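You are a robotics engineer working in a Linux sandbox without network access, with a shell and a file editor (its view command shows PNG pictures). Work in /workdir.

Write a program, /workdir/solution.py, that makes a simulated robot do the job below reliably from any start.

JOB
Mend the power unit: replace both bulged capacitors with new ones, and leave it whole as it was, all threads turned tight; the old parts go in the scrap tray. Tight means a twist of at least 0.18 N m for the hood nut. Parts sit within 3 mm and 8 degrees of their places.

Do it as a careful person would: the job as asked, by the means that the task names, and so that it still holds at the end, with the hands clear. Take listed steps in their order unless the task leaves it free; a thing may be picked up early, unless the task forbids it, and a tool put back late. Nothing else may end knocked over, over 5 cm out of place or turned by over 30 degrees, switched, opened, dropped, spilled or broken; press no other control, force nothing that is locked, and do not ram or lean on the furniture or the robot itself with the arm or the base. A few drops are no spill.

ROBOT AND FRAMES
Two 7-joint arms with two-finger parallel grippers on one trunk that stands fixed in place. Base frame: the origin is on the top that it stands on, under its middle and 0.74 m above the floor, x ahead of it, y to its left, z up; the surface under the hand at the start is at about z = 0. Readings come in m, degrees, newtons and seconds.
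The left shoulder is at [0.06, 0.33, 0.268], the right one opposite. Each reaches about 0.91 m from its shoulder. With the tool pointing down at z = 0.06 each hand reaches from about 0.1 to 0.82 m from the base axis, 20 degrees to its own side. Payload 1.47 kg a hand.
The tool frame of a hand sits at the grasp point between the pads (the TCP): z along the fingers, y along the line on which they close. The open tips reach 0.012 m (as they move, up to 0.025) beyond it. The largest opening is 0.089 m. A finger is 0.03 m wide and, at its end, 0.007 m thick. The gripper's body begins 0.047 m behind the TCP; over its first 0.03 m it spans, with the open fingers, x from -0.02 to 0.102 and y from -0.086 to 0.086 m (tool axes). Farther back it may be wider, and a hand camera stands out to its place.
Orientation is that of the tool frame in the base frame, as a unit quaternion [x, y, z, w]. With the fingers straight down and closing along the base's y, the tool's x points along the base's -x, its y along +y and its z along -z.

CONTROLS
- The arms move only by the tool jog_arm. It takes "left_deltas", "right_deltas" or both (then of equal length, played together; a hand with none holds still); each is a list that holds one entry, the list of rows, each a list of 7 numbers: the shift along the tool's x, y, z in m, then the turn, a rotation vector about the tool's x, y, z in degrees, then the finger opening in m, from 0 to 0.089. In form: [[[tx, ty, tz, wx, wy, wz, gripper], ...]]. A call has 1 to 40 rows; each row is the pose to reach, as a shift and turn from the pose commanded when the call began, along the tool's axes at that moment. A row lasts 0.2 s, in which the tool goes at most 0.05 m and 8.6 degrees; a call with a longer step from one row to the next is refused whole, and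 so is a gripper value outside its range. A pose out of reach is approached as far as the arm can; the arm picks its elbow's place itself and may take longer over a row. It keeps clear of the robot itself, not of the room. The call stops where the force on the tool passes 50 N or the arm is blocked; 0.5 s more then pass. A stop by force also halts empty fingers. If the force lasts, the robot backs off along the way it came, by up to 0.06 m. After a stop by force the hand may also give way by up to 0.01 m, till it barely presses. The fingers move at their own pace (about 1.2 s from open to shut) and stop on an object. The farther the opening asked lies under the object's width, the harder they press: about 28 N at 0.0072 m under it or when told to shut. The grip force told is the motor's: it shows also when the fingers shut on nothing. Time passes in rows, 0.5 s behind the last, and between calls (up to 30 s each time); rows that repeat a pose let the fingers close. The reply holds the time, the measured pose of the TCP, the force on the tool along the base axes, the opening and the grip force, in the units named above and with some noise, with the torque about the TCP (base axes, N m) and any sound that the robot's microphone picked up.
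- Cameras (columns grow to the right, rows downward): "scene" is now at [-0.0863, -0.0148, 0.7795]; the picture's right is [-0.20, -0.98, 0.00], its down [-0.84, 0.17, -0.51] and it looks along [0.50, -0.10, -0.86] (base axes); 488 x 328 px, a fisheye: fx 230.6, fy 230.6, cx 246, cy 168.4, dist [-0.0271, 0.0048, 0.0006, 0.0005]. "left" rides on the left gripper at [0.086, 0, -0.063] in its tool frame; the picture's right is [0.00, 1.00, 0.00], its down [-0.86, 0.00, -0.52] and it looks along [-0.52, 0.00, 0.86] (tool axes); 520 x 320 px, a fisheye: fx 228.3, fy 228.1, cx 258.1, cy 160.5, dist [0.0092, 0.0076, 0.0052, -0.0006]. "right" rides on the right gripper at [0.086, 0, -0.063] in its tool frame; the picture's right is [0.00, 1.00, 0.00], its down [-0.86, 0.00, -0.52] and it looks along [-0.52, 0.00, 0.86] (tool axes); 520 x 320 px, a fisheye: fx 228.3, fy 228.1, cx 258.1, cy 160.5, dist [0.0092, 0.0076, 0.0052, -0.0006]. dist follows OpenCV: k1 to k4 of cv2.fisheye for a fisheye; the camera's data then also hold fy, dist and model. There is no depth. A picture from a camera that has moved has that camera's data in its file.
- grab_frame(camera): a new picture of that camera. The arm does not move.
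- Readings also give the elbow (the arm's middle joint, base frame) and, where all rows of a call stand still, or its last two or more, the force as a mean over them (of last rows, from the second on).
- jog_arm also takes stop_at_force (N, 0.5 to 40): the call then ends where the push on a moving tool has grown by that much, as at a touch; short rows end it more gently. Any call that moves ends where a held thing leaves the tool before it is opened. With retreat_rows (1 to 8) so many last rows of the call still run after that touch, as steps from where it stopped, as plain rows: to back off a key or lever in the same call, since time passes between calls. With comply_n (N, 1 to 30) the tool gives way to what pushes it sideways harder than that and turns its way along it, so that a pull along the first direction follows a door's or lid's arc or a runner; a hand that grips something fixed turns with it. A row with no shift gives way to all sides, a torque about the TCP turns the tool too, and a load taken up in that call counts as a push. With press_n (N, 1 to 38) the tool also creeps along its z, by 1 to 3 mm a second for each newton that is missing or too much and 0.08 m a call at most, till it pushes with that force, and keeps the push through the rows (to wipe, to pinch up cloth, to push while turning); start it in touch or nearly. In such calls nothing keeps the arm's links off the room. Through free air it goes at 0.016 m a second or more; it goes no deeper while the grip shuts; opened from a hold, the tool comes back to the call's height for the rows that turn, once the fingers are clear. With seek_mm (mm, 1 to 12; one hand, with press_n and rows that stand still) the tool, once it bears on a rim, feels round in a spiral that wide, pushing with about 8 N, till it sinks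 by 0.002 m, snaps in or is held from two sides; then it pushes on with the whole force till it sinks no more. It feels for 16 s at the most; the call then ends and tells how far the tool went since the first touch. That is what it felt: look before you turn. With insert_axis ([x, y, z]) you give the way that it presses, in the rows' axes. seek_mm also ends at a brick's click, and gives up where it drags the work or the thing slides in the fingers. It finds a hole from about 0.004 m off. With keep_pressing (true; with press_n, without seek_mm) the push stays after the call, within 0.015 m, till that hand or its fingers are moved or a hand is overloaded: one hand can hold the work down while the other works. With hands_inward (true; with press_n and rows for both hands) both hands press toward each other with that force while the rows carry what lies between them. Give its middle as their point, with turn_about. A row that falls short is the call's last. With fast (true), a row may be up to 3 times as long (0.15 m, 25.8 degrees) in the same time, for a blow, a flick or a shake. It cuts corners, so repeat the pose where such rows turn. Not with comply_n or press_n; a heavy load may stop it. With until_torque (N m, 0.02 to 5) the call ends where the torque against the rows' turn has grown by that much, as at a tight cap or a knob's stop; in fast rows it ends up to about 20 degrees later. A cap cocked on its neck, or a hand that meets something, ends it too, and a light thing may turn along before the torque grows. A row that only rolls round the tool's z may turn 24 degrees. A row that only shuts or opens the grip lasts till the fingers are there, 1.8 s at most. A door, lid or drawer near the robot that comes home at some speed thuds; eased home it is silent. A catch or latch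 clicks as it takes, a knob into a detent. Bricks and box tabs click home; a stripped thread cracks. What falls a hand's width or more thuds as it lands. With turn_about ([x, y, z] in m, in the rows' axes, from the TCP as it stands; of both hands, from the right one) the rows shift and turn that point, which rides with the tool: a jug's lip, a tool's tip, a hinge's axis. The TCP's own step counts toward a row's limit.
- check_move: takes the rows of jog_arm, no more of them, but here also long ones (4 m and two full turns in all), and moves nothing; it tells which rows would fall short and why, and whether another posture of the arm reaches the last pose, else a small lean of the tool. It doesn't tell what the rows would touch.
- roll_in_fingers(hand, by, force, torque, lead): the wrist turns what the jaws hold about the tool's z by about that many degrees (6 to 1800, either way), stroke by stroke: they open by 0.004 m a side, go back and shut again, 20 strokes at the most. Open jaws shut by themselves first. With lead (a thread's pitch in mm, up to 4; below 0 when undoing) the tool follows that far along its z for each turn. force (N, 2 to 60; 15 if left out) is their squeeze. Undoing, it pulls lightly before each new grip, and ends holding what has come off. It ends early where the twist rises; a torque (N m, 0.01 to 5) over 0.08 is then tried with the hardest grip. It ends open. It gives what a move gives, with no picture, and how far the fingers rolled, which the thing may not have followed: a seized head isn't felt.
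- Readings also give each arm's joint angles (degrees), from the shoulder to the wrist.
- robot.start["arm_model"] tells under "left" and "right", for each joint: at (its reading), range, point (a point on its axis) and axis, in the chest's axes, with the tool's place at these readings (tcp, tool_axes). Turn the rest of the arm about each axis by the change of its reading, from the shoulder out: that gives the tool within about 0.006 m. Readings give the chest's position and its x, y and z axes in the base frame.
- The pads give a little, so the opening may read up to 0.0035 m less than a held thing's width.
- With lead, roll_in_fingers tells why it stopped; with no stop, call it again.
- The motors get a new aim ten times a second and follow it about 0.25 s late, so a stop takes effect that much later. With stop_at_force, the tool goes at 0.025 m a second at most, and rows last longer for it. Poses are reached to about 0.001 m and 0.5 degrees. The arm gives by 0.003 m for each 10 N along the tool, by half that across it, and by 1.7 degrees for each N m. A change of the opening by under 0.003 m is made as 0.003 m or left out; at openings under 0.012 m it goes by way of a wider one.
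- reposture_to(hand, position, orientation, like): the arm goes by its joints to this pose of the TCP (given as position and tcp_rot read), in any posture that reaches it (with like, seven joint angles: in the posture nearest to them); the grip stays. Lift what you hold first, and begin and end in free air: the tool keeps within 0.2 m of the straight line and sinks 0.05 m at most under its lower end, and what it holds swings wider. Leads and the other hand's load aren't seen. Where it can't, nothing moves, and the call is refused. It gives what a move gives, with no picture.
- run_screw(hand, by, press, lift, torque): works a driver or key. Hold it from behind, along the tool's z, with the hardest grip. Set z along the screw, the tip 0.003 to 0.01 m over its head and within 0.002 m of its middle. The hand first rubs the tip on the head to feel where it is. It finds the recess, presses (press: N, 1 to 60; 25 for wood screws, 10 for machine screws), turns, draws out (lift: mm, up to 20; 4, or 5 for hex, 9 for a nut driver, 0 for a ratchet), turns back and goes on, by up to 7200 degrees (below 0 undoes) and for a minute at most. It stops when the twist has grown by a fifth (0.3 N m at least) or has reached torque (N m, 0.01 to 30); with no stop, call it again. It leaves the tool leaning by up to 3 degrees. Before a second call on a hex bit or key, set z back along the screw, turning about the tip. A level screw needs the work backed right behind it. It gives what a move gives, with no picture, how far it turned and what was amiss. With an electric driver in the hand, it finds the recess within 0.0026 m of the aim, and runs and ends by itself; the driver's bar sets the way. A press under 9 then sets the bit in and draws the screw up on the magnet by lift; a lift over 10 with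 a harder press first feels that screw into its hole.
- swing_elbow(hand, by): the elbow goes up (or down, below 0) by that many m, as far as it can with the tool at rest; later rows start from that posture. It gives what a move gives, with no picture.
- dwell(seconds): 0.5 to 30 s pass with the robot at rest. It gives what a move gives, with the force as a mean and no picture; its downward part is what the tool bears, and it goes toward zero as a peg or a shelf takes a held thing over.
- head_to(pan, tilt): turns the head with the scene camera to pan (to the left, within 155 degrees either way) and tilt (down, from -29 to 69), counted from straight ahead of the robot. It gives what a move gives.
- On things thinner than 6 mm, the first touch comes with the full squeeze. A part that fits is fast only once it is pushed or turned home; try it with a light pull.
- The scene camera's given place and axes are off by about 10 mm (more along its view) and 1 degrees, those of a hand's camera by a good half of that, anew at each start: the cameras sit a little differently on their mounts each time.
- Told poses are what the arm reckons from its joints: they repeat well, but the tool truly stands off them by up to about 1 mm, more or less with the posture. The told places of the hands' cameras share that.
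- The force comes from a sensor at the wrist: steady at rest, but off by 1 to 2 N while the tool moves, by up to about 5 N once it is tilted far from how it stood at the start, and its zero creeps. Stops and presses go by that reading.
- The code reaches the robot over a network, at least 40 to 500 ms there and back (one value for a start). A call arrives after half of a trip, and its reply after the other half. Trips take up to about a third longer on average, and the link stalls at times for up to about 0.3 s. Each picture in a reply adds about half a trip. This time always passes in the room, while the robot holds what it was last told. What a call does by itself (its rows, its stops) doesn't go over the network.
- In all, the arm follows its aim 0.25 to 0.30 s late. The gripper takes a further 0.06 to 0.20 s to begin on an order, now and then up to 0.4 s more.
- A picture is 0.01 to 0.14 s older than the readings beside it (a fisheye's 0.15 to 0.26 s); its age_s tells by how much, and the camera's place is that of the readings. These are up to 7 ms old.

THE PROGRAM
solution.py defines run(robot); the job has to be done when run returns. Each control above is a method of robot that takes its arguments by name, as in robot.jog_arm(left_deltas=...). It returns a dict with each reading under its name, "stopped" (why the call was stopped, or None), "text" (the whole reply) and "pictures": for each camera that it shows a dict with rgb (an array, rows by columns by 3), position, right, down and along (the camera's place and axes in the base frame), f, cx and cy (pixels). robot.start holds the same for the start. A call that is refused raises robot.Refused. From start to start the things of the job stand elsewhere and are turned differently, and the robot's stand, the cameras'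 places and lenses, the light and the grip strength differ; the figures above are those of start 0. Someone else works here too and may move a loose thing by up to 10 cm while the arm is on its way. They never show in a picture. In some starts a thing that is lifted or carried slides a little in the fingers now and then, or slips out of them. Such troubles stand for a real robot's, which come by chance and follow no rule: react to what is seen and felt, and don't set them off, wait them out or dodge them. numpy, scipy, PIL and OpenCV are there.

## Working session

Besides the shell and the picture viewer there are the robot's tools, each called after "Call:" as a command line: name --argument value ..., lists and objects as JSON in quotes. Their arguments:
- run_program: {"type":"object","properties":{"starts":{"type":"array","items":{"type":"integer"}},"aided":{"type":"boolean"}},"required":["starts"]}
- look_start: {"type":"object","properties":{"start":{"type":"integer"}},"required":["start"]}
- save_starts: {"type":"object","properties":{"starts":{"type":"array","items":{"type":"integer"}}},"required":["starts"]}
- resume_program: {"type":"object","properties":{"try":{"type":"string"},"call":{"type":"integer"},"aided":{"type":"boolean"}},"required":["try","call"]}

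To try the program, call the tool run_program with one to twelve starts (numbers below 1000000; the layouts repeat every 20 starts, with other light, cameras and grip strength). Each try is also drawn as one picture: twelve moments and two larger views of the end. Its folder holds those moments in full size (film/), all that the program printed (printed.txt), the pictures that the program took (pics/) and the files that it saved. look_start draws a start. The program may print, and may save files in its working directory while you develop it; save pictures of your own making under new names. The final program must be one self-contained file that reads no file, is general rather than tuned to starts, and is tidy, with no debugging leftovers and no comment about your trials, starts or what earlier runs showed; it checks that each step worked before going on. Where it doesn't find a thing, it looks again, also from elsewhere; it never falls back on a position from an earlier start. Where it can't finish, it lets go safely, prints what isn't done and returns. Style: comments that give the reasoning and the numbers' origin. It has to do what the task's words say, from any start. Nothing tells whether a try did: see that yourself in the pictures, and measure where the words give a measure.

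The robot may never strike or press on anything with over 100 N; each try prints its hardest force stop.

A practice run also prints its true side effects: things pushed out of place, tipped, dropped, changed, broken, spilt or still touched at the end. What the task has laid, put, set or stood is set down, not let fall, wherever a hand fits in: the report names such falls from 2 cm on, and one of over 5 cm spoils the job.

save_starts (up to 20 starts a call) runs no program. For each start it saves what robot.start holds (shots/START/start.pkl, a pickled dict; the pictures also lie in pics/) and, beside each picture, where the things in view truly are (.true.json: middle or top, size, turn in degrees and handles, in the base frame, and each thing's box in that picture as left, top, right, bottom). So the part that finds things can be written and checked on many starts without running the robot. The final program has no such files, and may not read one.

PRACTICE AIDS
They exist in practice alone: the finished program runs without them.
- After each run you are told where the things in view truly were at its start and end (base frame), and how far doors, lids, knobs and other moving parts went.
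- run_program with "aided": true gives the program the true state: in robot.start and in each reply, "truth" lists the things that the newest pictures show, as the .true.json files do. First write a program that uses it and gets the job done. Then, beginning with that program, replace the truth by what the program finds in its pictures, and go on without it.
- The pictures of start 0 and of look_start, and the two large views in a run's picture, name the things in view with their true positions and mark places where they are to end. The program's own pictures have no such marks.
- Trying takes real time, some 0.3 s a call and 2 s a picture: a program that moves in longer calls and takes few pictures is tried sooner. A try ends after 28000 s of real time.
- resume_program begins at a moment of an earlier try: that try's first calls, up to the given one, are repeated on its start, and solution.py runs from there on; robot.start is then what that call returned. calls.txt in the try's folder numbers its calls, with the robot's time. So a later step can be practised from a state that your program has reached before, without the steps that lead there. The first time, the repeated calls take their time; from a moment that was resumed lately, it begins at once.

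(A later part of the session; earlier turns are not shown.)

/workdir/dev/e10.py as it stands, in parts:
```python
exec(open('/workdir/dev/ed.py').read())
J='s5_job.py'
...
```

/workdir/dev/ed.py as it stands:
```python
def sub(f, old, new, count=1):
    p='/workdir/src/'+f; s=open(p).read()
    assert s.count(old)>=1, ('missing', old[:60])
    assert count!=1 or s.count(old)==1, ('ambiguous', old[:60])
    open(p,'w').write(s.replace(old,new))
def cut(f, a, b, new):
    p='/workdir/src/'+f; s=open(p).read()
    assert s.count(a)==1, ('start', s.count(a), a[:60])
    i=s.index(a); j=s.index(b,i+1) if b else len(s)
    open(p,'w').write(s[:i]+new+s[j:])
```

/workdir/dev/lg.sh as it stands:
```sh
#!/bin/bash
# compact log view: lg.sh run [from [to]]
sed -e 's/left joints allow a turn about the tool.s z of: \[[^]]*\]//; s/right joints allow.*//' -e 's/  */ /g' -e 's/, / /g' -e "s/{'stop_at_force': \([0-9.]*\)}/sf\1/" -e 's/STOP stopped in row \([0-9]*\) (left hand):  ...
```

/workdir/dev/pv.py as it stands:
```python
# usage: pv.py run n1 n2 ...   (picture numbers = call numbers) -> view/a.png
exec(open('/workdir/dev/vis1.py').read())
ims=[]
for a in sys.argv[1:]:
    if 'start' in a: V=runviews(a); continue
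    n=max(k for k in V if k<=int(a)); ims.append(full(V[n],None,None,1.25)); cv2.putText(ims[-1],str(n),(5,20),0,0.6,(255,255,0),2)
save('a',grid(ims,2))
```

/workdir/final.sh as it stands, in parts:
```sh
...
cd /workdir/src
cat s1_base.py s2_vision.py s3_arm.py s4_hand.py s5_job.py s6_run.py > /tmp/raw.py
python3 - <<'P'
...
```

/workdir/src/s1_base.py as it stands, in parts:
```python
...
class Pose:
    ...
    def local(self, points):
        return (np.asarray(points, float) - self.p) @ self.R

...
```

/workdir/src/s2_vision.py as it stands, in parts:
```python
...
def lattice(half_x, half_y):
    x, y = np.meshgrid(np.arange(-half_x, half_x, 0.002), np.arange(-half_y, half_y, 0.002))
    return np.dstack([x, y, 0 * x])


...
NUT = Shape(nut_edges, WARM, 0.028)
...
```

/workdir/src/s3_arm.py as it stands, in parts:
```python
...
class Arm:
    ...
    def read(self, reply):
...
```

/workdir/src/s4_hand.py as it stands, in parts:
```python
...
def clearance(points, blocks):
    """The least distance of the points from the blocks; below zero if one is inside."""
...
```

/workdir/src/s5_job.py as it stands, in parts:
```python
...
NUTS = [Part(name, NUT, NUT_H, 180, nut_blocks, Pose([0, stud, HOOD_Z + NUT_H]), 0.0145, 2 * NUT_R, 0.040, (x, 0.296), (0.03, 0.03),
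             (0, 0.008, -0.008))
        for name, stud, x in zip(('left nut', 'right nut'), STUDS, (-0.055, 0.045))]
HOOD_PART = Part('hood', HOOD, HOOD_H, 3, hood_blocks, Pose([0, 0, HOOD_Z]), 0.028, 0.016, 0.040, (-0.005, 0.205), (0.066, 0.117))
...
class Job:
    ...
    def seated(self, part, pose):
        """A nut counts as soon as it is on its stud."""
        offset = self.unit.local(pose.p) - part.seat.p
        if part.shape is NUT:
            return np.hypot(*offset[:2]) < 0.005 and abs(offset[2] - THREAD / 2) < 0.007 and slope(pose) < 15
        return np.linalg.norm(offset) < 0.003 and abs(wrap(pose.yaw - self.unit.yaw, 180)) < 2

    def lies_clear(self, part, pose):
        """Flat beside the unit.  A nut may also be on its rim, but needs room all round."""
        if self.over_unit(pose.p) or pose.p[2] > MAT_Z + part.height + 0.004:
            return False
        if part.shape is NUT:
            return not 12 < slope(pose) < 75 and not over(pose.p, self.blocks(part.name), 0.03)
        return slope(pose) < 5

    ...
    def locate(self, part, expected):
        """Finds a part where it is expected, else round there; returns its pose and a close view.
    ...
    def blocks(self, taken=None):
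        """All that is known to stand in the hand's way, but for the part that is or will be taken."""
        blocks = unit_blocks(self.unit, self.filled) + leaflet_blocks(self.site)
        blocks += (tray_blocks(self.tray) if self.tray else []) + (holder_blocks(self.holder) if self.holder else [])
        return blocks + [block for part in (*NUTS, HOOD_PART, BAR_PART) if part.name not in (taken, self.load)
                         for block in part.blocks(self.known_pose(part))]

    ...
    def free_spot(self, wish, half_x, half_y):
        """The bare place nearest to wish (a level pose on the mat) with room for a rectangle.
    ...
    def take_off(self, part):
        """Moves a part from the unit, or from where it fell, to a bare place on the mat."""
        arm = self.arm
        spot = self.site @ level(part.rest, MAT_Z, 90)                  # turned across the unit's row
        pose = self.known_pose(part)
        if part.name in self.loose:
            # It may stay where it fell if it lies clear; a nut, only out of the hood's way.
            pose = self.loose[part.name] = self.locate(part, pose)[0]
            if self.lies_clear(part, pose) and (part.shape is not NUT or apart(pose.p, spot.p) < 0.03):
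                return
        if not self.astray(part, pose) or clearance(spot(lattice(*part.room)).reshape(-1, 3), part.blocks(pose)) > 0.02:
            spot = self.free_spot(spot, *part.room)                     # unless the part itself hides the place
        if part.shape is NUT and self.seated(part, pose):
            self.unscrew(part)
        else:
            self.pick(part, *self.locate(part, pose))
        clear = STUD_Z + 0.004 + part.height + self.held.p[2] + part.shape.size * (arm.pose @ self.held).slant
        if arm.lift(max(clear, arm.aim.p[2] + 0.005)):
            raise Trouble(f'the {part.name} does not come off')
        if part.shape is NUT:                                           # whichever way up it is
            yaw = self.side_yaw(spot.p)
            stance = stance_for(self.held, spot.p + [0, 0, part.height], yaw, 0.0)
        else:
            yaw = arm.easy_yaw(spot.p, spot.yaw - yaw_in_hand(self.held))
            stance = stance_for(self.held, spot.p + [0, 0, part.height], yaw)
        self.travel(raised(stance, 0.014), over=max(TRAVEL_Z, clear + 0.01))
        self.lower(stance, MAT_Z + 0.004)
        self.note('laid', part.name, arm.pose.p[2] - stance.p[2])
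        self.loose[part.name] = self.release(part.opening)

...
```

Call:
run_program --starts '[167,169,126,100,104,115,118,103,111,113,157,182]' --aided true

```text
start 167: the program ran to its end; ended at 854 s after 427 calls; force stops 0; side effects: none; picture: runs/031_start167/film.png
truly, at the start (base frame, m): vented hood middle [0.399, 0.1, 0.062], turned -90.0 degrees; capacitor middle [0.271, -0.136, 0.02], turned -20.0 degrees; capacitor middle [0.321, -0.182, 0.041], turned -105.0 degrees; hood nut middle [0.399, 0.198, 0.083], turned -90.0 degrees; hood nut middle [0.399, 0.002, 0.083], turned -90.0 degrees; scrap top [0.422, -0.155, 0.012], turned 174.0 degrees; scrap tray middle [0.422, -0.155, 0.02], turned 174.0 degrees; power unit middle [0.399, 0.1, 0.05], turned -90.0 degrees; power job board middle [0.474, 0.1, 0.012], turned -90.0 degrees; power unit leaflet middle [0.635, 0.1, 0.141], turned -90.0 degrees
truly, at the end (base frame, m): vented hood middle [0.399, 0.1, 0.062], turned -90.0 degrees; hood nut middle [0.398, 0.198, 0.083], turned 40.0 degrees; hood nut middle [0.399, 0.002, 0.083], turned 61.0 degrees; bulged capacitor middle [0.456, -0.145, 0.024], turned -12.0 degrees; bulged capacitor middle [0.386, -0.139, 0.024], turned -176.0 degrees; scrap top [0.422, -0.155, 0.012], turned 174.0 degrees; power unit middle [0.399, 0.1, 0.05], turned -90.0 degrees; power job board middle [0.474, 0.1, 0.012], turned -90.0 degrees; power unit leaflet middle [0.635, 0.1, 0.141], turned -90.0 degrees; scrap tray middle [0.422, -0.155, 0.02], turned 174.0 degrees; pocket torch middle [0.085, -0.585, 0.048], turned -86.0 degrees; screen cloth middle [0.293, -0.686, 0.02], its own corners [[0.177, -0.641, 0.001], [0.224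, -0.76, 0.001], [0.358, -0.703, 0.001], [0.304, -0.585, 0.001]], 20% lying open; valve carton middle [0.015, -0.585, 0.038], turned -86.0 degrees; caddy leaflet middle [0.529, -0.55, 0.133], turned -90.0 degrees
END ok 854.5 ['take off: the part slipped out of the fingers']

start 169: the program ran to its end; ended at 897 s after 408 calls; force stops 0; side effects: none; picture: runs/031_start169/film.png
truly, at the start (base frame, m): vented hood middle [0.349, 0.1, 0.062], turned -90.0 degrees; capacitor middle [0.179, -0.098, 0.02], turned -95.0 degrees; capacitor middle [0.269, -0.16, 0.041], turned -90.0 degrees; hood nut middle [0.349, 0.198, 0.083], turned -90.0 degrees; hood nut middle [0.349, 0.002, 0.083], turned -90.0 degrees; scrap top [0.374, -0.172, 0.012], turned -23.0 degrees; scrap tray middle [0.374, -0.172, 0.02], turned -23.0 degrees; power unit middle [0.349, 0.1, 0.05], turned -90.0 degrees; power unit leaflet middle [0.585, 0.1, 0.141], turned -90.0 degrees; power job board middle [0.424, 0.1, 0.012], turned -90.0 degrees
truly, at the end (base frame, m): vented hood middle [0.349, 0.101, 0.062], turned -90.0 degrees; hood nut middle [0.348, 0.198, 0.083], turned -56.0 degrees; hood nut middle [0.349, 0.002, 0.083], turned -30.0 degrees; bulged capacitor middle [0.403, -0.171, 0.024], turned 159.0 degrees; bulged capacitor middle [0.343, -0.159, 0.024], turned 160.0 degrees; scrap top [0.374, -0.172, 0.012], turned -23.0 degrees; power unit middle [0.349, 0.1, 0.05], turned -90.0 degrees; power job board middle [0.424, 0.1, 0.012], turned -90.0 degrees; power unit leaflet middle [0.585, 0.1, 0.141], turned -90.0 degrees; scrap tray middle [0.374, -0.172, 0.02], turned -23.0 degrees; screen cloth middle [0.243, -0.686, 0.02], its own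 corners [[0.127, -0.641, 0.001], [0.174, -0.76, 0.001], [0.308, -0.703, 0.001], [0.255, -0.585, 0.001]], 20% lying open; pocket torch middle [0.035, -0.585, 0.048], turned -86.0 degrees; caddy leaflet middle [0.479, -0.55, 0.133], turned -90.0 degrees; valve carton middle [-0.035, -0.585, 0.038], turned -86.0 degrees
END ok 897.4 ['take off: the part slipped out of the fingers']

start 126: the program ran to its end; ended at 276 s after 89 calls; force stops 0; side effects: none; picture: runs/031_start126/film.png
truly, at the start (base frame, m): vented hood middle [0.349, 0.2, 0.062], turned -90.0 degrees; capacitor middle [0.21, -0.038, 0.02], turned 162.0 degrees; capacitor middle [0.319, -0.052, 0.02], turned 22.0 degrees; hood nut middle [0.349, 0.298, 0.083], turned -90.0 degrees; hood nut middle [0.349, 0.102, 0.083], turned -90.0 degrees; scrap top [0.384, -0.035, 0.012], turned -90.0 degrees; scrap tray middle [0.384, -0.035, 0.02], turned -90.0 degrees; power unit leaflet middle [0.585, 0.2, 0.141], turned -90.0 degrees; power unit middle [0.349, 0.2, 0.05], turned -90.0 degrees; power job board middle [0.424, 0.2, 0.012], turned -90.0 degrees
truly, at the end (base frame, m): vented hood middle [0.349, 0.2, 0.062], turned -90.0 degrees; capacitor middle [0.21, -0.038, 0.02], turned 162.0 degrees; capacitor middle [0.319, -0.052, 0.02], turned 22.0 degrees; hood nut middle [0.294, 0.496, 0.015], turned 64.0 degrees; hood nut middle [0.391, 0.467, 0.015], turned 103.0 degrees; scrap top [0.384, -0.035, 0.012], turned -90.0 degrees; power unit middle [0.349, 0.2, 0.05], turned -90.0 degrees; power job board middle [0.424, 0.2, 0.012], turned -90.0 degrees; screen cloth middle [0.243, -0.586, 0.02], its own corners [[0.127, -0.541, 0.001], [0.174, -0.66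, 0.001], [0.308, -0.603, 0.001], [0.254, -0.485, 0.001]], 20% lying open; power unit leaflet middle [0.585, 0.2, 0.141], turned -90.0 degrees; pocket torch middle [0.035, -0.485, 0.048], turned -86.0 degrees; valve carton middle [-0.035, -0.485, 0.038], turned -86.0 degrees; caddy leaflet middle [0.479, -0.45, 0.133], turned -90.0 degrees
END Trouble there is no room to lay a part down 275.9 ['take off: the part slipped out of the fingers', 'take off: there is no room to lay a part down', 'take off: there is no room to lay a part down', 'take off: there is no room to lay a part down', 'take off: there is no room to lay a part down', 'take off: there is no room to lay a part down']

start 100: the program ran to its end; ended at 900 s after 438 calls; force stops 0; side effects: none; picture: runs/031_start100/film.png
truly, at the start (base frame, m): vented hood middle [0.399, 0.1, 0.062], turned -90.0 degrees; capacitor middle [0.278, -0.143, 0.02], turned 4.0 degrees; capacitor middle [0.319, -0.16, 0.041], turned -90.0 degrees; hood nut middle [0.399, 0.198, 0.083], turned -90.0 degrees; hood nut middle [0.399, 0.002, 0.083], turned -90.0 degrees; scrap top [0.405, -0.168, 0.012], turned 96.0 degrees; scrap tray middle [0.405, -0.168, 0.02], turned 96.0 degrees; power unit middle [0.399, 0.1, 0.05], turned -90.0 degrees; power unit leaflet middle [0.635, 0.1, 0.141], turned -90.0 degrees; power job board middle [0.474, 0.1, 0.012], turned -90.0 degrees
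truly, at the end (base frame, m): vented hood middle [0.4, 0.101, 0.062], turned -90.0 degrees; hood nut middle [0.399, 0.198, 0.083], turned 41.0 degrees; hood nut middle [0.399, 0.002, 0.083], turned 61.0 degrees; bulged capacitor middle [0.394, -0.201, 0.024], turned -82.0 degrees; bulged capacitor middle [0.398, -0.143, 0.024], turned -76.0 degrees; scrap top [0.405, -0.168, 0.012], turned 96.0 degrees; power unit middle [0.399, 0.1, 0.05], turned -90.0 degrees; power job board middle [0.474, 0.1, 0.012], turned -90.0 degrees; power unit leaflet middle [0.635, 0.1, 0.141], turned -90.0 degrees; scrap tray middle [0.405, -0.168, 0.02], turned 96.0 degrees; pocket torch middle [0.085, -0.585, 0.048], turned -86.0 degrees; screen cloth middle [0.293, -0.686, 0.02], its own corners [[0.177, -0.641, 0.001], [0.224, -0.76, 0.001], [0.358, -0.703, 0.001], [0.304, -0.585, 0.001]], 20% lying open; valve carton middle [0.015, -0.585, 0.038], turned -86.0 degrees; caddy leaflet middle [0.529, -0.55, 0.133], turned -90.0 degrees
END ok 899.9 []

start 104: the program ran to its end; ended at 892 s after 433 calls; force stops 0; side effects: none; picture: runs/031_start104/film.png
truly, at the start (base frame, m): vented hood middle [0.399, 0.1, 0.062], turned -90.0 degrees; capacitor middle [0.251, -0.112, 0.02], turned 134.0 degrees; capacitor middle [0.355, -0.181, 0.021], turned 127.0 degrees; hood nut middle [0.399, 0.198, 0.083], turned -90.0 degrees; hood nut middle [0.399, 0.002, 0.083], turned -90.0 degrees; scrap top [0.434, -0.135, 0.012], turned -90.0 degrees; scrap tray middle [0.434, -0.135, 0.02], turned -90.0 degrees; power unit middle [0.399, 0.1, 0.05], turned -90.0 degrees; power job board middle [0.474, 0.1, 0.012], turned -90.0 degrees; power unit leaflet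 middle [0.635, 0.1, 0.141], turned -90.0 degrees; caddy leaflet middle [0.529, -0.55, 0.133], turned -90.0 degrees
truly, at the end (base frame, m): vented hood middle [0.4, 0.1, 0.062], turned -90.0 degrees; hood nut middle [0.399, 0.198, 0.083], turned 41.0 degrees; hood nut middle [0.399, 0.002, 0.083], turned 57.0 degrees; bulged capacitor middle [0.421, -0.162, 0.024], turned 89.0 degrees; bulged capacitor middle [0.429, -0.105, 0.024], turned 89.0 degrees; scrap top [0.434, -0.135, 0.012], turned -90.0 degrees; power unit middle [0.399, 0.1, 0.05], turned -90.0 degrees; power job board middle [0.474, 0.1, 0.012], turned -90.0 degrees; scrap tray middle [0.434, -0.135, 0.02], turned -90.0 degrees; power unit leaflet middle [0.635, 0.1, 0.141], turned -90.0 degrees; pocket torch middle [0.085, -0.585, 0.048], turned -86.0 degrees; screen cloth middle [0.293, -0.686, 0.02], its own corners [[0.177, -0.641, 0.001], [0.224, -0.76, 0.001], [0.358, -0.703, 0.001], [0.304, -0.585, 0.001]], 20% lying open; valve carton middle [0.015, -0.585, 0.038], turned -86.0 degrees; caddy leaflet middle [0.529, -0.55, 0.133], turned -90.0 degrees
END ok 892.1 []

start 115: the program ran to its end; ended at 949 s after 462 calls; force stops 0; side effects: none; picture: runs/031_start115/film.png
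truly, at the start (base frame, m): vented hood middle [0.399, 0.1, 0.062], turned -90.0 degrees; capacitor middle [0.282, -0.115, 0.02], turned 5.0 degrees; capacitor middle [0.357, -0.21, 0.02], turned -52.0 degrees; hood nut middle [0.399, 0.198, 0.083], turned -90.0 degrees; hood nut middle [0.399, 0.002, 0.083], turned -90.0 degrees; scrap top [0.434, -0.135, 0.012], turned -90.0 degrees; power unit middle [0.399, 0.1, 0.05], turned -90.0 degrees; power unit leaflet middle [0.635, 0.1, 0.141], turned -90.0 degrees; power job board middle [0.474, 0.1, 0.012], turned -90.0 degrees; scrap tray middle [0.434, -0.135, 0.02], turned -90.0 degrees
truly, at the end (base frame, m): vented hood middle [0.4, 0.1, 0.062], turned -90.0 degrees; hood nut middle [0.399, 0.198, 0.083], turned 42.0 degrees; hood nut middle [0.399, 0.002, 0.083], turned 59.0 degrees; bulged capacitor middle [0.422, -0.162, 0.024], turned 88.0 degrees; bulged capacitor middle [0.435, -0.105, 0.024], turned 87.0 degrees; scrap top [0.434, -0.135, 0.012], turned -90.0 degrees; power unit middle [0.399, 0.1, 0.05], turned -90.0 degrees; power job board middle [0.474, 0.1, 0.012], turned -90.0 degrees; scrap tray middle [0.434, -0.135, 0.02], turned -90.0 degrees; power unit leaflet middle [0.635, 0.1, 0.141], turned -90.0 degrees; pocket torch middle [0.085, -0.585, 0.048], turned -86.0 degrees; screen cloth middle [0.293, -0.686, 0.02], its own corners [[0.177, -0.641, 0.001], [0.224, -0.76, 0.001], [0.358, -0.703, 0.001], [0.304, -0.585, 0.001]], 20% lying open; valve carton middle [0.015, -0.585, 0.038], turned -86.0 degrees; caddy leaflet middle [0.529, -0.55, 0.133], turned -90.0 degrees
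END ok 949.2 ['take off: the part slipped out of the fingers', 'install cap: the hand fell short of its goal']

start 118: the program ran to its end; ended at 1072 s after 542 calls; force stops 0; side effects: none; picture: runs/031_start118/film.png
truly, at the start (base frame, m): vented hood middle [0.349, 0.05, 0.062], turned -90.0 degrees; capacitor middle [0.202, -0.157, 0.02], turned 28.0 degrees; capacitor middle [0.264, -0.249, 0.025], turned -111.0 degrees; hood nut middle [0.349, 0.148, 0.083], turned -90.0 degrees; hood nut middle [0.349, -0.048, 0.083], turned -90.0 degrees; scrap top [0.384, -0.185, 0.012], turned -90.0 degrees; scrap tray middle [0.384, -0.185, 0.02], turned -90.0 degrees; power unit middle [0.349, 0.05, 0.05], turned -90.0 degrees; power unit leaflet middle [0.585, 0.05, 0.141], turned -90.0 degrees; power job board middle [0.424, 0.05, 0.012], turned -90.0 degrees
truly, at the end (base frame, m): vented hood middle [0.349, 0.051, 0.062], turned -90.0 degrees; hood nut middle [0.348, 0.149, 0.083], turned 45.0 degrees; hood nut middle [0.349, -0.047, 0.083], turned -32.0 degrees; bulged capacitor middle [0.372, -0.212, 0.024], turned 88.0 degrees; bulged capacitor middle [0.369, -0.153, 0.024], turned 85.0 degrees; scrap top [0.385, -0.185, 0.012], turned -90.0 degrees; power unit middle [0.348, 0.051, 0.05], turned -90.0 degrees; power job board middle [0.424, 0.05, 0.012], turned -90.0 degrees; scrap tray middle [0.385, -0.185, 0.02], turned -90.0 degrees; power unit leaflet middle [0.585, 0.05, 0.141], turned -90.0 degrees; pocket torch middle [0.035, -0.635, 0.048], turned -86.0 degrees; screen cloth middle [0.243, -0.736, 0.02], its own corners [[0.127, -0.691, 0.001], [0.174, -0.81, 0.001], [0.308, -0.753, 0.001], [0.254,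 -0.635, 0.001]], 20% lying open; caddy leaflet middle [0.479, -0.6, 0.133], turned -90.0 degrees; valve carton middle [-0.035, -0.635, 0.038], turned -86.0 degrees
END ok 1071.5 ['install cap: the capacitor is no longer where it was seen', 'install cap: the capacitor is no longer where it was seen', 'install cap: something is in the way']

start 103: the program ran to its end; ended at 1195 s after 509 calls; force stops 0; side effects: none; picture: runs/031_start103/film.png
truly, at the start (base frame, m): vented hood middle [0.399, 0.1, 0.062], turned -90.0 degrees; capacitor middle [0.25, -0.004, 0.02], turned -162.0 degrees; capacitor middle [0.356, -0.242, 0.02], turned 90.0 degrees; hood nut middle [0.399, 0.198, 0.083], turned -90.0 degrees; hood nut middle [0.399, 0.002, 0.083], turned -90.0 degrees; scrap top [0.434, -0.135, 0.012], turned -90.0 degrees; power unit middle [0.399, 0.1, 0.05], turned -90.0 degrees; power job board middle [0.474, 0.1, 0.012], turned -90.0 degrees; power unit leaflet middle [0.635, 0.1, 0.141], turned -90.0 degrees; scrap tray middle [0.434, -0.135, 0.02], turned -90.0 degrees
truly, at the end (base frame, m): vented hood middle [0.4, 0.1, 0.062], turned -90.0 degrees; hood nut middle [0.398, 0.198, 0.083], turned 39.0 degrees; hood nut middle [0.399, 0.002, 0.083], turned 59.0 degrees; bulged capacitor middle [0.421, -0.161, 0.024], turned 88.0 degrees; bulged capacitor middle [0.421, -0.104, 0.024], turned 90.0 degrees; scrap top [0.434, -0.135, 0.012], turned -90.0 degrees; power unit middle [0.399, 0.1, 0.05], turned -90.0 degrees; power job board middle [0.474, 0.1, 0.012], turned -90.0 degrees; scrap tray middle [0.434, -0.135, 0.02], turned -90.0 degrees; power unit leaflet middle [0.635, 0.1, 0.141], turned -90.0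 degrees; pocket torch middle [0.085, -0.585, 0.048], turned -86.0 degrees; screen cloth middle [0.293, -0.686, 0.02], its own corners [[0.177, -0.641, 0.001], [0.224, -0.76, 0.001], [0.358, -0.703, 0.001], [0.304, -0.585, 0.001]], 20% lying open; valve carton middle [0.015, -0.585, 0.038], turned -86.0 degrees; caddy leaflet middle [0.529, -0.55, 0.133], turned -90.0 degrees
END ok 1194.8 ['take off: the part slipped out of the fingers', 'install cap: the capacitor is no longer where it was seen']

start 111: the program ran to its end; ended at 1235 s after 606 calls; force stops 0; side effects: none; picture: runs/031_start111/film.png
truly, at the start (base frame, m): vented hood middle [0.399, 0.1, 0.062], turned -90.0 degrees; capacitor middle [0.267, 0.104, 0.02], turned 158.0 degrees; capacitor middle [0.363, -0.245, 0.02], turned 63.0 degrees; hood nut middle [0.399, 0.198, 0.083], turned -90.0 degrees; hood nut middle [0.399, 0.002, 0.083], turned -90.0 degrees; scrap top [0.434, -0.135, 0.012], turned -90.0 degrees; scrap tray middle [0.434, -0.135, 0.02], turned -90.0 degrees; power unit middle [0.399, 0.1, 0.05], turned -90.0 degrees; power unit leaflet middle [0.635, 0.1, 0.141], turned -90.0 degrees; power job board middle [0.474, 0.1, 0.012], turned -90.0 degrees
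truly, at the end (base frame, m): vented hood middle [0.4, 0.1, 0.062], turned -90.0 degrees; hood nut middle [0.398, 0.198, 0.083], turned 46.0 degrees; hood nut middle [0.399, 0.002, 0.083], turned 58.0 degrees; bulged capacitor middle [0.422, -0.161, 0.024], turned 89.0 degrees; bulged capacitor middle [0.427, -0.103, 0.024], turned 90.0 degrees; scrap top [0.434, -0.135, 0.012], turned -90.0 degrees; power unit middle [0.399, 0.1, 0.05], turned -90.0 degrees; power job board middle [0.474, 0.1, 0.012], turned -90.0 degrees; scrap tray middle [0.434, -0.135, 0.02], turned -90.0 degrees; power unit leaflet middle [0.635, 0.1, 0.141], turned -90.0 degrees; pocket torch middle [0.085, -0.585, 0.048], turned -86.0 degrees; screen cloth middle [0.293, -0.686, 0.02], its own corners [[0.177, -0.641, 0.001], [0.224, -0.76, 0.001], [0.358, -0.703, 0.001], [0.304, -0.585, 0.001]], 20% lying open; valve carton middle [0.015, -0.585, 0.038], turned -86.0 degrees; caddy leaflet middle [0.529, -0.55, 0.133], turned -90.0 degrees
END ok 1234.8 ['install cap: the fingers met something on the way down', 'put back: the part slipped out of the fingers']

start 113: the program ran to its end; ended at 1012 s after 499 calls; force stops 0; side effects: none; picture: runs/031_start113/film.png
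truly, at the start (base frame, m): vented hood middle [0.399, 0.1, 0.062], turned -90.0 degrees; capacitor middle [0.231, -0.034, 0.02], turned 22.0 degrees; capacitor middle [0.339, -0.237, 0.02], turned 91.0 degrees; hood nut middle [0.399, 0.198, 0.083], turned -90.0 degrees; hood nut middle [0.399, 0.002, 0.083], turned -90.0 degrees; scrap top [0.434, -0.135, 0.012], turned -90.0 degrees; scrap tray middle [0.434, -0.135, 0.02], turned -90.0 degrees; power unit middle [0.399, 0.1, 0.05], turned -90.0 degrees; power unit leaflet middle [0.635, 0.1, 0.141], turned -90.0 degrees; power job board middle [0.474, 0.1, 0.012], turned -90.0 degrees
truly, at the end (base frame, m): vented hood middle [0.399, 0.101, 0.062], turned -90.0 degrees; hood nut middle [0.398, 0.198, 0.083], turned 114.0 degrees; hood nut middle [0.399, 0.002, 0.083], turned 58.0 degrees; bulged capacitor middle [0.421, -0.167, 0.024], turned -84.0 degrees; bulged capacitor middle [0.437, -0.107, 0.024], turned -89.0 degrees; scrap top [0.434, -0.135, 0.012], turned -90.0 degrees; power unit middle [0.399, 0.1, 0.05], turned -90.0 degrees; power job board middle [0.474, 0.1, 0.012], turned -90.0 degrees; scrap tray middle [0.434, -0.135, 0.02], turned -90.0 degrees; power unit leaflet middle [0.635, 0.1, 0.141], turned -90.0 degrees; pocket torch middle [0.085, -0.585, 0.048], turned -86.0 degrees; screen cloth middle [0.293, -0.686, 0.02], its own corners [[0.177, -0.641, 0.001], [0.224, -0.76, 0.001], [0.358, -0.703, 0.001], [0.304, -0.585, 0.001]], 20% lying open; valve carton middle [0.015, -0.585, 0.038], turned -86.0 degrees; caddy leaflet middle [0.529, -0.55, 0.133], turned -90.0 degrees
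END ok 1011.7 ['put back: the part slipped out of the fingers', 'put back: the part slipped out of the fingers', 'put back: the part slipped out of the fingers']

start 157: the program ran to its end; ended at 917 s after 458 calls; force stops 0; side effects: none; picture: runs/031_start157/film.png
truly, at the start (base frame, m): vented hood middle [0.399, 0.05, 0.062], turned -90.0 degrees; capacitor middle [0.259, -0.091, 0.02], turned 6.0 degrees; capacitor middle [0.314, -0.277, 0.02], turned 139.0 degrees; hood nut middle [0.399, 0.148, 0.083], turned -90.0 degrees; hood nut middle [0.399, -0.048, 0.083], turned -90.0 degrees; scrap top [0.416, -0.238, 0.012], turned 81.0 degrees; scrap tray middle [0.416, -0.238, 0.02], turned 81.0 degrees; power unit middle [0.399, 0.05, 0.05], turned -90.0 degrees; power unit leaflet middle [0.635, 0.05, 0.141], turned -90.0 degrees; power job board middle [0.474, 0.05, 0.012], turned -90.0 degrees
truly, at the end (base frame, m): vented hood middle [0.4, 0.051, 0.062], turned -90.0 degrees; hood nut middle [0.399, 0.148, 0.083], turned 59.0 degrees; hood nut middle [0.399, -0.048, 0.083], turned 59.0 degrees; bulged capacitor middle [0.401, -0.268, 0.024], turned -98.0 degrees; bulged capacitor middle [0.41, -0.205, 0.024], turned 76.0 degrees; scrap top [0.416, -0.238, 0.012], turned 81.0 degrees; power unit middle [0.399, 0.05, 0.05], turned -90.0 degrees; power job board middle [0.474, 0.05, 0.012], turned -90.0 degrees; power unit leaflet middle [0.635, 0.05, 0.141], turned -90.0 degrees; scrap tray middle [0.416, -0.238, 0.02], turned 81.0 degrees; pocket torch middle [0.085, -0.635, 0.048], turned -86.0 degrees; valve carton middle [0.015, -0.635, 0.038], turned -86.0 degrees; screen cloth middle [0.293, -0.736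, 0.02], its own corners [[0.177, -0.691, 0.001], [0.224, -0.81, 0.001], [0.358, -0.753, 0.001], [0.304, -0.635, 0.001]], 20% lying open; caddy leaflet middle [0.529, -0.6, 0.133], turned -90.0 degrees
END ok 917.3 ['install cap: the fingers closed on 0.000 m instead of 0.025 m', 'install cap: the part slipped out of the fingers', 'install cap: the hand fell short of its goal']

start 182: the program ran to its end; ended at 1179 s after 496 calls; force stops 0; side effects: none; picture: runs/031_start182/film.png
truly, at the start (base frame, m): vented hood middle [0.399, 0.1, 0.062], turned -90.0 degrees; capacitor middle [0.244, -0.046, 0.02], turned 2.0 degrees; capacitor middle [0.373, -0.139, 0.02], turned -28.0 degrees; hood nut middle [0.399, 0.198, 0.083], turned -90.0 degrees; hood nut middle [0.399, 0.002, 0.083], turned -90.0 degrees; scrap top [0.325, -0.244, 0.012], turned -7.0 degrees; scrap tray middle [0.325, -0.244, 0.02], turned -7.0 degrees; power unit middle [0.399, 0.1, 0.05], turned -90.0 degrees; power job board middle [0.474, 0.1, 0.012], turned -90.0 degrees; power unit leaflet middle [0.635, 0.1, 0.141], turned -90.0 degrees; caddy leaflet middle [0.529, -0.55, 0.133], turned -90.0 degrees
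truly, at the end (base frame, m): vented hood middle [0.4, 0.1, 0.062], turned -90.0 degrees; hood nut middle [0.399, 0.198, 0.083], turned 39.0 degrees; hood nut middle [0.399, 0.002, 0.083], turned 60.0 degrees; bulged capacitor middle [0.358, -0.236, 0.024], turned -8.0 degrees; bulged capacitor middle [0.295, -0.231, 0.024], turned 176.0 degrees; scrap top [0.325, -0.244, 0.012], turned -7.0 degrees; power unit middle [0.399, 0.1, 0.05], turned -90.0 degrees; power job board middle [0.474, 0.1, 0.012], turned -90.0 degrees; power unit leaflet middle [0.635, 0.1, 0.141], turned -90.0 degrees; pocket torch middle [0.085, -0.585, 0.048], turned -86.0 degrees; screen cloth middle [0.293, -0.686, 0.02], its own corners [[0.177, -0.641, 0.001], [0.224, -0.76, 0.001], [0.358, -0.703, 0.001], [0.304, -0.585, 0.001]], 20% lying open; scrap tray middle [0.325, -0.244, 0.02], turned -7.0 degrees; valve carton middle [0.015, -0.585, 0.038], turned -86.0 degrees; caddy leaflet middle [0.529, -0.55, 0.133], turned -90.0 degrees
END ok 1179.1 ['put back: the clamp bar does not go on']
```

```bash
cd /workdir; W=170 dev/lg.sh 031_start126 35 75; python3 dev/pv.py 031_start126 72 74
```

```text
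 [35] t=120.2 l12 p=[328.3 148.9 220.7] yaw=89.8 F=[-0.1 0.3 0.0] Tz=0.01 w=0.04 
 [36] t=121.4 l {'hand': 'left' 'position': [0.328579844916266 0.14957163081645072 0.22] 'orientation': [-0.7065176114726269 0.7076954604058262 0.0 0.0] 'like': [33.89268
 [37] t=124.4 l11 p=[393.8 521.4 219.7] yaw=89.8 F=[0.1 0.0 0.1] Tz=0.01 w=0.04 
 [39] t=128.1 l12 p=[348.3 101.1 134.9] yaw=89.8 F=[-0.1 0.4 0.3] Tz=0.01 w=0.04 
* unit 0.47 [ 0.11 -0.61 -0. ] 0.06405
 [41] t=129.7 l2 p=[348.1 101.8 128.4] yaw=89.8 F=[0.2 0.1 -0.2] Tz=0.02 w=0.04 
 [42] t=131.6 l5 sf7 p=[348.2 101.6 104.6] yaw=89.8 F=[0.2 0.1 0.0] Tz=0.02 w=0.04 
 [43] t=137.2 l18 p=[348.6 101.6 105.4] yaw=-83.7 F=[0.3 0.5 -0.1] Tz=0.02 w=0.0261 
 [44] t=144.4 l26 p=[348.6 102.3 105.6] yaw=-81.0 F=[2.0 2.1 0.2] Tz=-0.02 w=0.0261 
 [45] t=151.7 l26 p=[348.7 102.6 106.8] yaw=-80.1 F=[0.4 4.1 1.4] Tz=-0.01 w=0.0255 
 [46] t=159.1 l26 p=[348.6 101.6 107.1] yaw=-81.5 F=[0.6 0.2 0.1] Tz=0.01 w=0.0261 
 [47] t=166.2 l26 p=[348.7 102. 108.7] yaw=-80.8 F=[0.4 0.4 0.0] Tz=-0.01 w=0.0255 
 [48] t=173.4 l26 p=[348.6 102.4 109.1] yaw=-80.5 F=[0.7 4.9 1.5] Tz=-0.01 w=0.0261 
 [49] t=181.1 l26 p=[348.7 101.6 109.6] yaw=-80.8 F=[0.4 0.0 0.1] Tz=-0.01 w=0.0261 
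 [50] t=188.3 l26 p=[348.4 102.1 111. ] yaw=-80.8 F=[0.1 0.3 0.1] Tz=0.02 w=0.0261 
 [51] t=189.9 l4 sf5 p=[348.5 101.2 117.1] yaw=-81.1 F=[0.3 0.5 -0.7] Tz=0.01 w=0.0261 
 [52] t=191.2 l2 {'stop_at_force': np.float64(10.0)} p=[348.3 101.3 123.7] yaw=-81.1 F=[0.2 -0.1 -0.4] Tz=0.01 w=0.0261 
 [53] t=196.6 l25 p=[394.3 495.2 134.7] yaw=-270.0 lean=0.4 F=[0.3 0.1 -0.1] Tz=0.01 w=0.0 STOP stopped in row 25 (left hand): the held thing left the tool; the commanded
take off: the part slipped out of the fingers
 [54] t=198.1 l1 p=[394.4 495.1 134.6] yaw=89.9 lean=0.4 F=[-0.1 0.0 0.0] Tz=0.01 w=0.0099 
 [55] t=201.1 l11 p=[328.7 149.5 222.4] yaw=89.8 lean=0.3 F=[0.0 0.3 0.0] Tz=0.01 w=0.0099 
 [56] t=202.3 l2 p=[328.4 150. 220.2] yaw=89.8 lean=0.3 F=[0.0 0.1 0.1] Tz=0.02 w=0.0099 
 [57] t=203.6 l {'hand': 'left' 'position': [0.328579844916266 0.14957163081645072 0.22] 'orientation': [-0.7065176114726269 0.7076954604058262 0.0 0.0] 'like': [33.89268
 [58] t=206.8 l12 p=[394.4 542.9 135.7] yaw=89.9 F=[0.1 0.1 0.0] Tz=0.01 w=0.0099 
* locate right nut 0.13 [388.66 483.09 21. ] 93.90 [0. 0. 1.]
 [60] t=208.7 l3 p=[394.6 524.3 173.2] yaw=89.9 F=[0.2 0.3 -0.1] Tz=0.01 w=0.0099 
 [62] t=212.2 l3 p=[390.9 514.2 135.2] yaw=89.9 F=[0.0 0.1 -0.2] Tz=0.01 w=0.0099 
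* locate right nut 0.98 [390.76 467.22 21. ] -2.99 [-0. -0. 1.]
== 4 take the hood off 212.2
 [64] t=215.8 l11 p=[327.9 149.4 219.9] yaw=89.9 F=[0.3 0.2 -0.2] Tz=0.01 w=0.0099 
 [65] t=216.8 l {'hand': 'left' 'position': [0.328579844916266 0.14957163081645072 0.22] 'orientation': [-0.7065176114726269 0.7076954604058262 0.0 0.0] 'like': [33.89268
 [66] t=219.5 l9 p=[343.7 430.4 220.2] yaw=89.9 F=[0.2 0.0 0.2] Tz=0.01 w=0.0099 
 [68] t=224.8 l13 p=[318.8 404.4 219.8] yaw=-179.9 F=[0.2 0.0 -0.2] Tz=0.01 w=0.0099 
take off: there is no room to lay a part down
 [70] t=229.7 l13 p=[344.4 429.7 220.4] yaw=89.8 F=[0.4 0.1 -0.2] Tz=0.01 w=0.0099 
 [72] t=234.9 l13 p=[318.5 404.7 219.7] yaw=-180.2 F=[0.1 0.3 0.2] Tz=0.01 w=0.0099 
take off: there is no room to lay a part down
 [74] t=239.8 l13 p=[343.8 430.1 219.7] yaw=89.9 F=[0.4 0.2 -0.2] Tz=0.02 w=0.0099 
```

View /workdir/view/a.png

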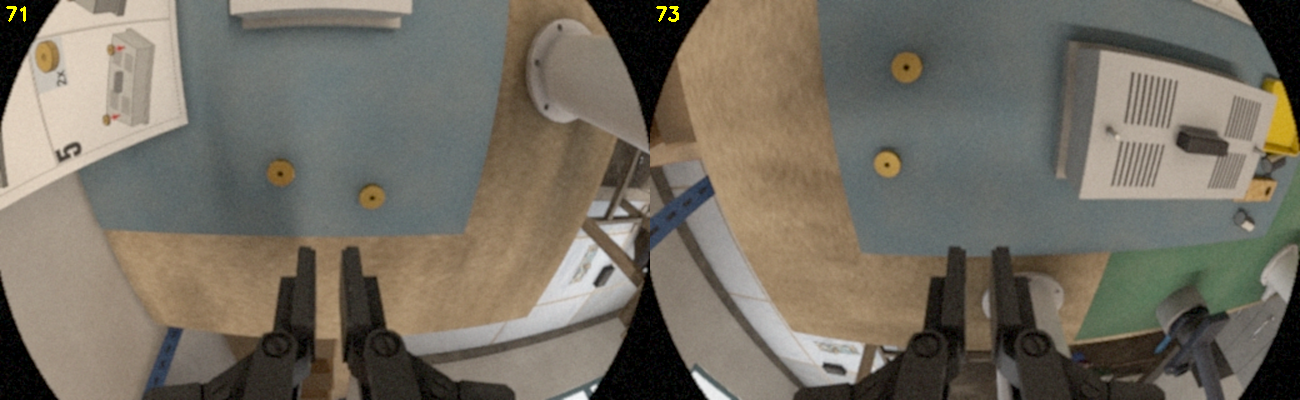

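```bash
cd /workdir; python3 - <<'P'
exec(open('/workdir/dev/ed.py').read())
cut('s5_job.py',"""            # It may stay where it fell if it lies clear; a nut""","""        if part.shape is NUT and self.seated(part, pose):
            self.unscrew""","""            # It may stay where it fell if it lies clear; a nut, only beyond the hood's place.
            pose = self.loose[part.name] = self.locate(part, pose)[0]
            if self.lies_clear(part, pose) and (part.shape is not NUT or self.site.local(pose.p)[1] > part.rest[1] - 0.01):
                return
        try:                                                            # unless the part itself hides the place
            if self.seated(part, pose) or clearance(spot(lattice(*part.room)).reshape(-1, 3), part.blocks(pose)) > 0.02:
                spot = self.free_spot(spot, *part.room)
        except Trouble:
            for nut in NUTS if part is HOOD_PART else []:               # someone may have moved one there
                self.take_off(nut)
            raise
""")
P
for r in 115 157 118 103 111 113 182 167 169; do echo "### $r"; grep -n "^[a-z]\|^== DROP\|^\* SLID\|^\* stood" runs/031_start$r/log.txt | cut -c1-90 | tr '\n' ';'; echo; done
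```

```text
### 115
90:== DROP hood [  0.   0. 185.];92:take off: the part slipped out of the fingers;268:* SLID 0.0055;279:* stood 150.00 0.008269 [ 1.9  3.1 -0.8];283:* stood 150.00 0.007348 [ 1.7  3.1 -0.7];287:* stood 150.00 -0.0004743 [ 2.2  3.3 -0.5];318:install cap: the hand fell short of its goal;368:* SLID 0.0055;379:* stood 150.00 0.007366 [ 1.6  3.7 -0.8];384:* stood 150.00 0.006244 [ 1.5  3.4 -0.8];389:* stood 150.00 -0.001377 [ 1.9  3.3 -0.9];
### 157
212:install cap: the fingers closed on 0.000 m instead of 0.025 m;246:install cap: the part slipped out of the fingers;279:* SLID 0.003;291:* stood 150.00 0.00675 [-0.2  0.1 -0.4];295:* stood 150.00 0.0002283 [0.5 0.  0.5];327:install cap: the hand fell short of its goal;362:* SLID 0.003;374:* stood 150.00 0.007297 [-0.1  0.6 -0.1];379:* stood 150.00 0.0002888 [ 0.4 -0.1  0.2];
### 118
213:install cap: the capacitor is no longer where it was seen;245:* SLID 0.0055;256:* stood 135.00 0.008913 [-0.1 -0.2  1.1];260:* stood 135.00 0.001195 [ 0.2 -0.3  0.5];321:* SLID 0.003;333:* stood 150.00 0.009287 [ 0.  -0.1  1.1];338:* stood 150.00 0.008169 [ 0.2 -0.1  0.8];343:* stood 150.00 0.006951 [-0.2 -0.1  0.7];348:* stood 150.00 0.009087 [-0.2 -0.3  0.5];356:install cap: the capacitor is no longer where it was seen;384:install cap: something is in the way;469:* SLID 0.003;481:* stood 150.00 0.008154 [-0.3  0.   0.9];485:* stood 150.00 0.006228 [ 0.  -0.7  0.9];490:* stood 150.00 0.008601 [-0.3 -0.3  0.8];495:* stood 150.00 0.008454 [-0.5 -0.3  1.2];
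### 103
87:== DROP hood [ -0.  -0. 160.];89:take off: the part slipped out of the fingers;234:install cap: the capacitor is no longer where it was seen;302:* SLID 0.003;314:* stood 150.00 0.007336 [ 0.7  2.4 -3.1];319:* stood 150.00 0.0003161 [ 1.1  2.5 -2.4];434:* SLID 0.003;446:* stood 150.00 0.007076 [ 0.7  3.3 -3.3];450:* stood 150.00 0.0001481 [ 0.7  2.8 -2.4];
### 111
224:install cap: the fingers met something on the way down;320:* SLID 0.0055;332:* stood 150.00 0.008492 [ 0.4 -0.4  0.7];337:* stood 150.00 0.0004481 [ 0.2 -0.3  0.5];541:* SLID 0.003;553:* stood 150.00 0.005991 [-0.1 -0.1 -0.6];557:* stood 150.00 0.0001695 [ 0.7 -0.1  0.2];568:* SLID 0.003;580:* stood 107.91 0.003199 [-0.3 -0.4  0.6];659:== DROP hood [ -3. 204. 111.];661:put back: the part slipped out of the fingers;
### 113
224:* SLID 0.0055;236:* stood 150.00 0.009151 [-0.1 -0.5  0.9];240:* stood 150.00 0.001023 [-0.1  0.   1. ];323:* SLID 0.0055;334:* stood 150.00 0.009269 [-0.3 -0.2  1.1];338:* stood 150.00 0.001355 [-0.1  0.   0.6];423:put back: the part slipped out of the fingers;481:put back: the part slipped out of the fingers;507:put back: the part slipped out of the fingers;
### 182
215:* SLID 0.0055;227:* stood 150.00 0.007678 [ 0.4 -0.2  0.1];232:* stood 150.00 0.006751 [ 0.5 -0.4  0.9];236:* stood 150.00 -0.001177 [ 0.3 -0.4  0.3];297:* SLID 0.0055;308:* stood 150.00 0.008664 [ 0.  -0.1  1.1];312:* stood 150.00 0.007744 [ 0.3 -0.3  1.3];317:* stood 150.00 -0.0002755 [ 0.1 -0.3  0.8];427:put back: the clamp bar does not go on;
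### 167
87:== DROP hood [  0.   0. 160.];89:take off: the part slipped out of the fingers;236:* SLID 0.003;247:* stood 150.00 0.0009487 [-0.6 -0.2  1.4];308:* SLID 0.003;320:* stood 150.00 0.0007695 [-0.5 -0.3  1. ];
### 169
92:== DROP hood [ -0.  -0. 150.];94:take off: the part slipped out of the fingers;282:* SLID 0.003;294:* stood 150.00 0.006314 [-2.1  2.   1.7];299:* stood 150.00 0.0001908 [-1.6  2.4  2.4];
```

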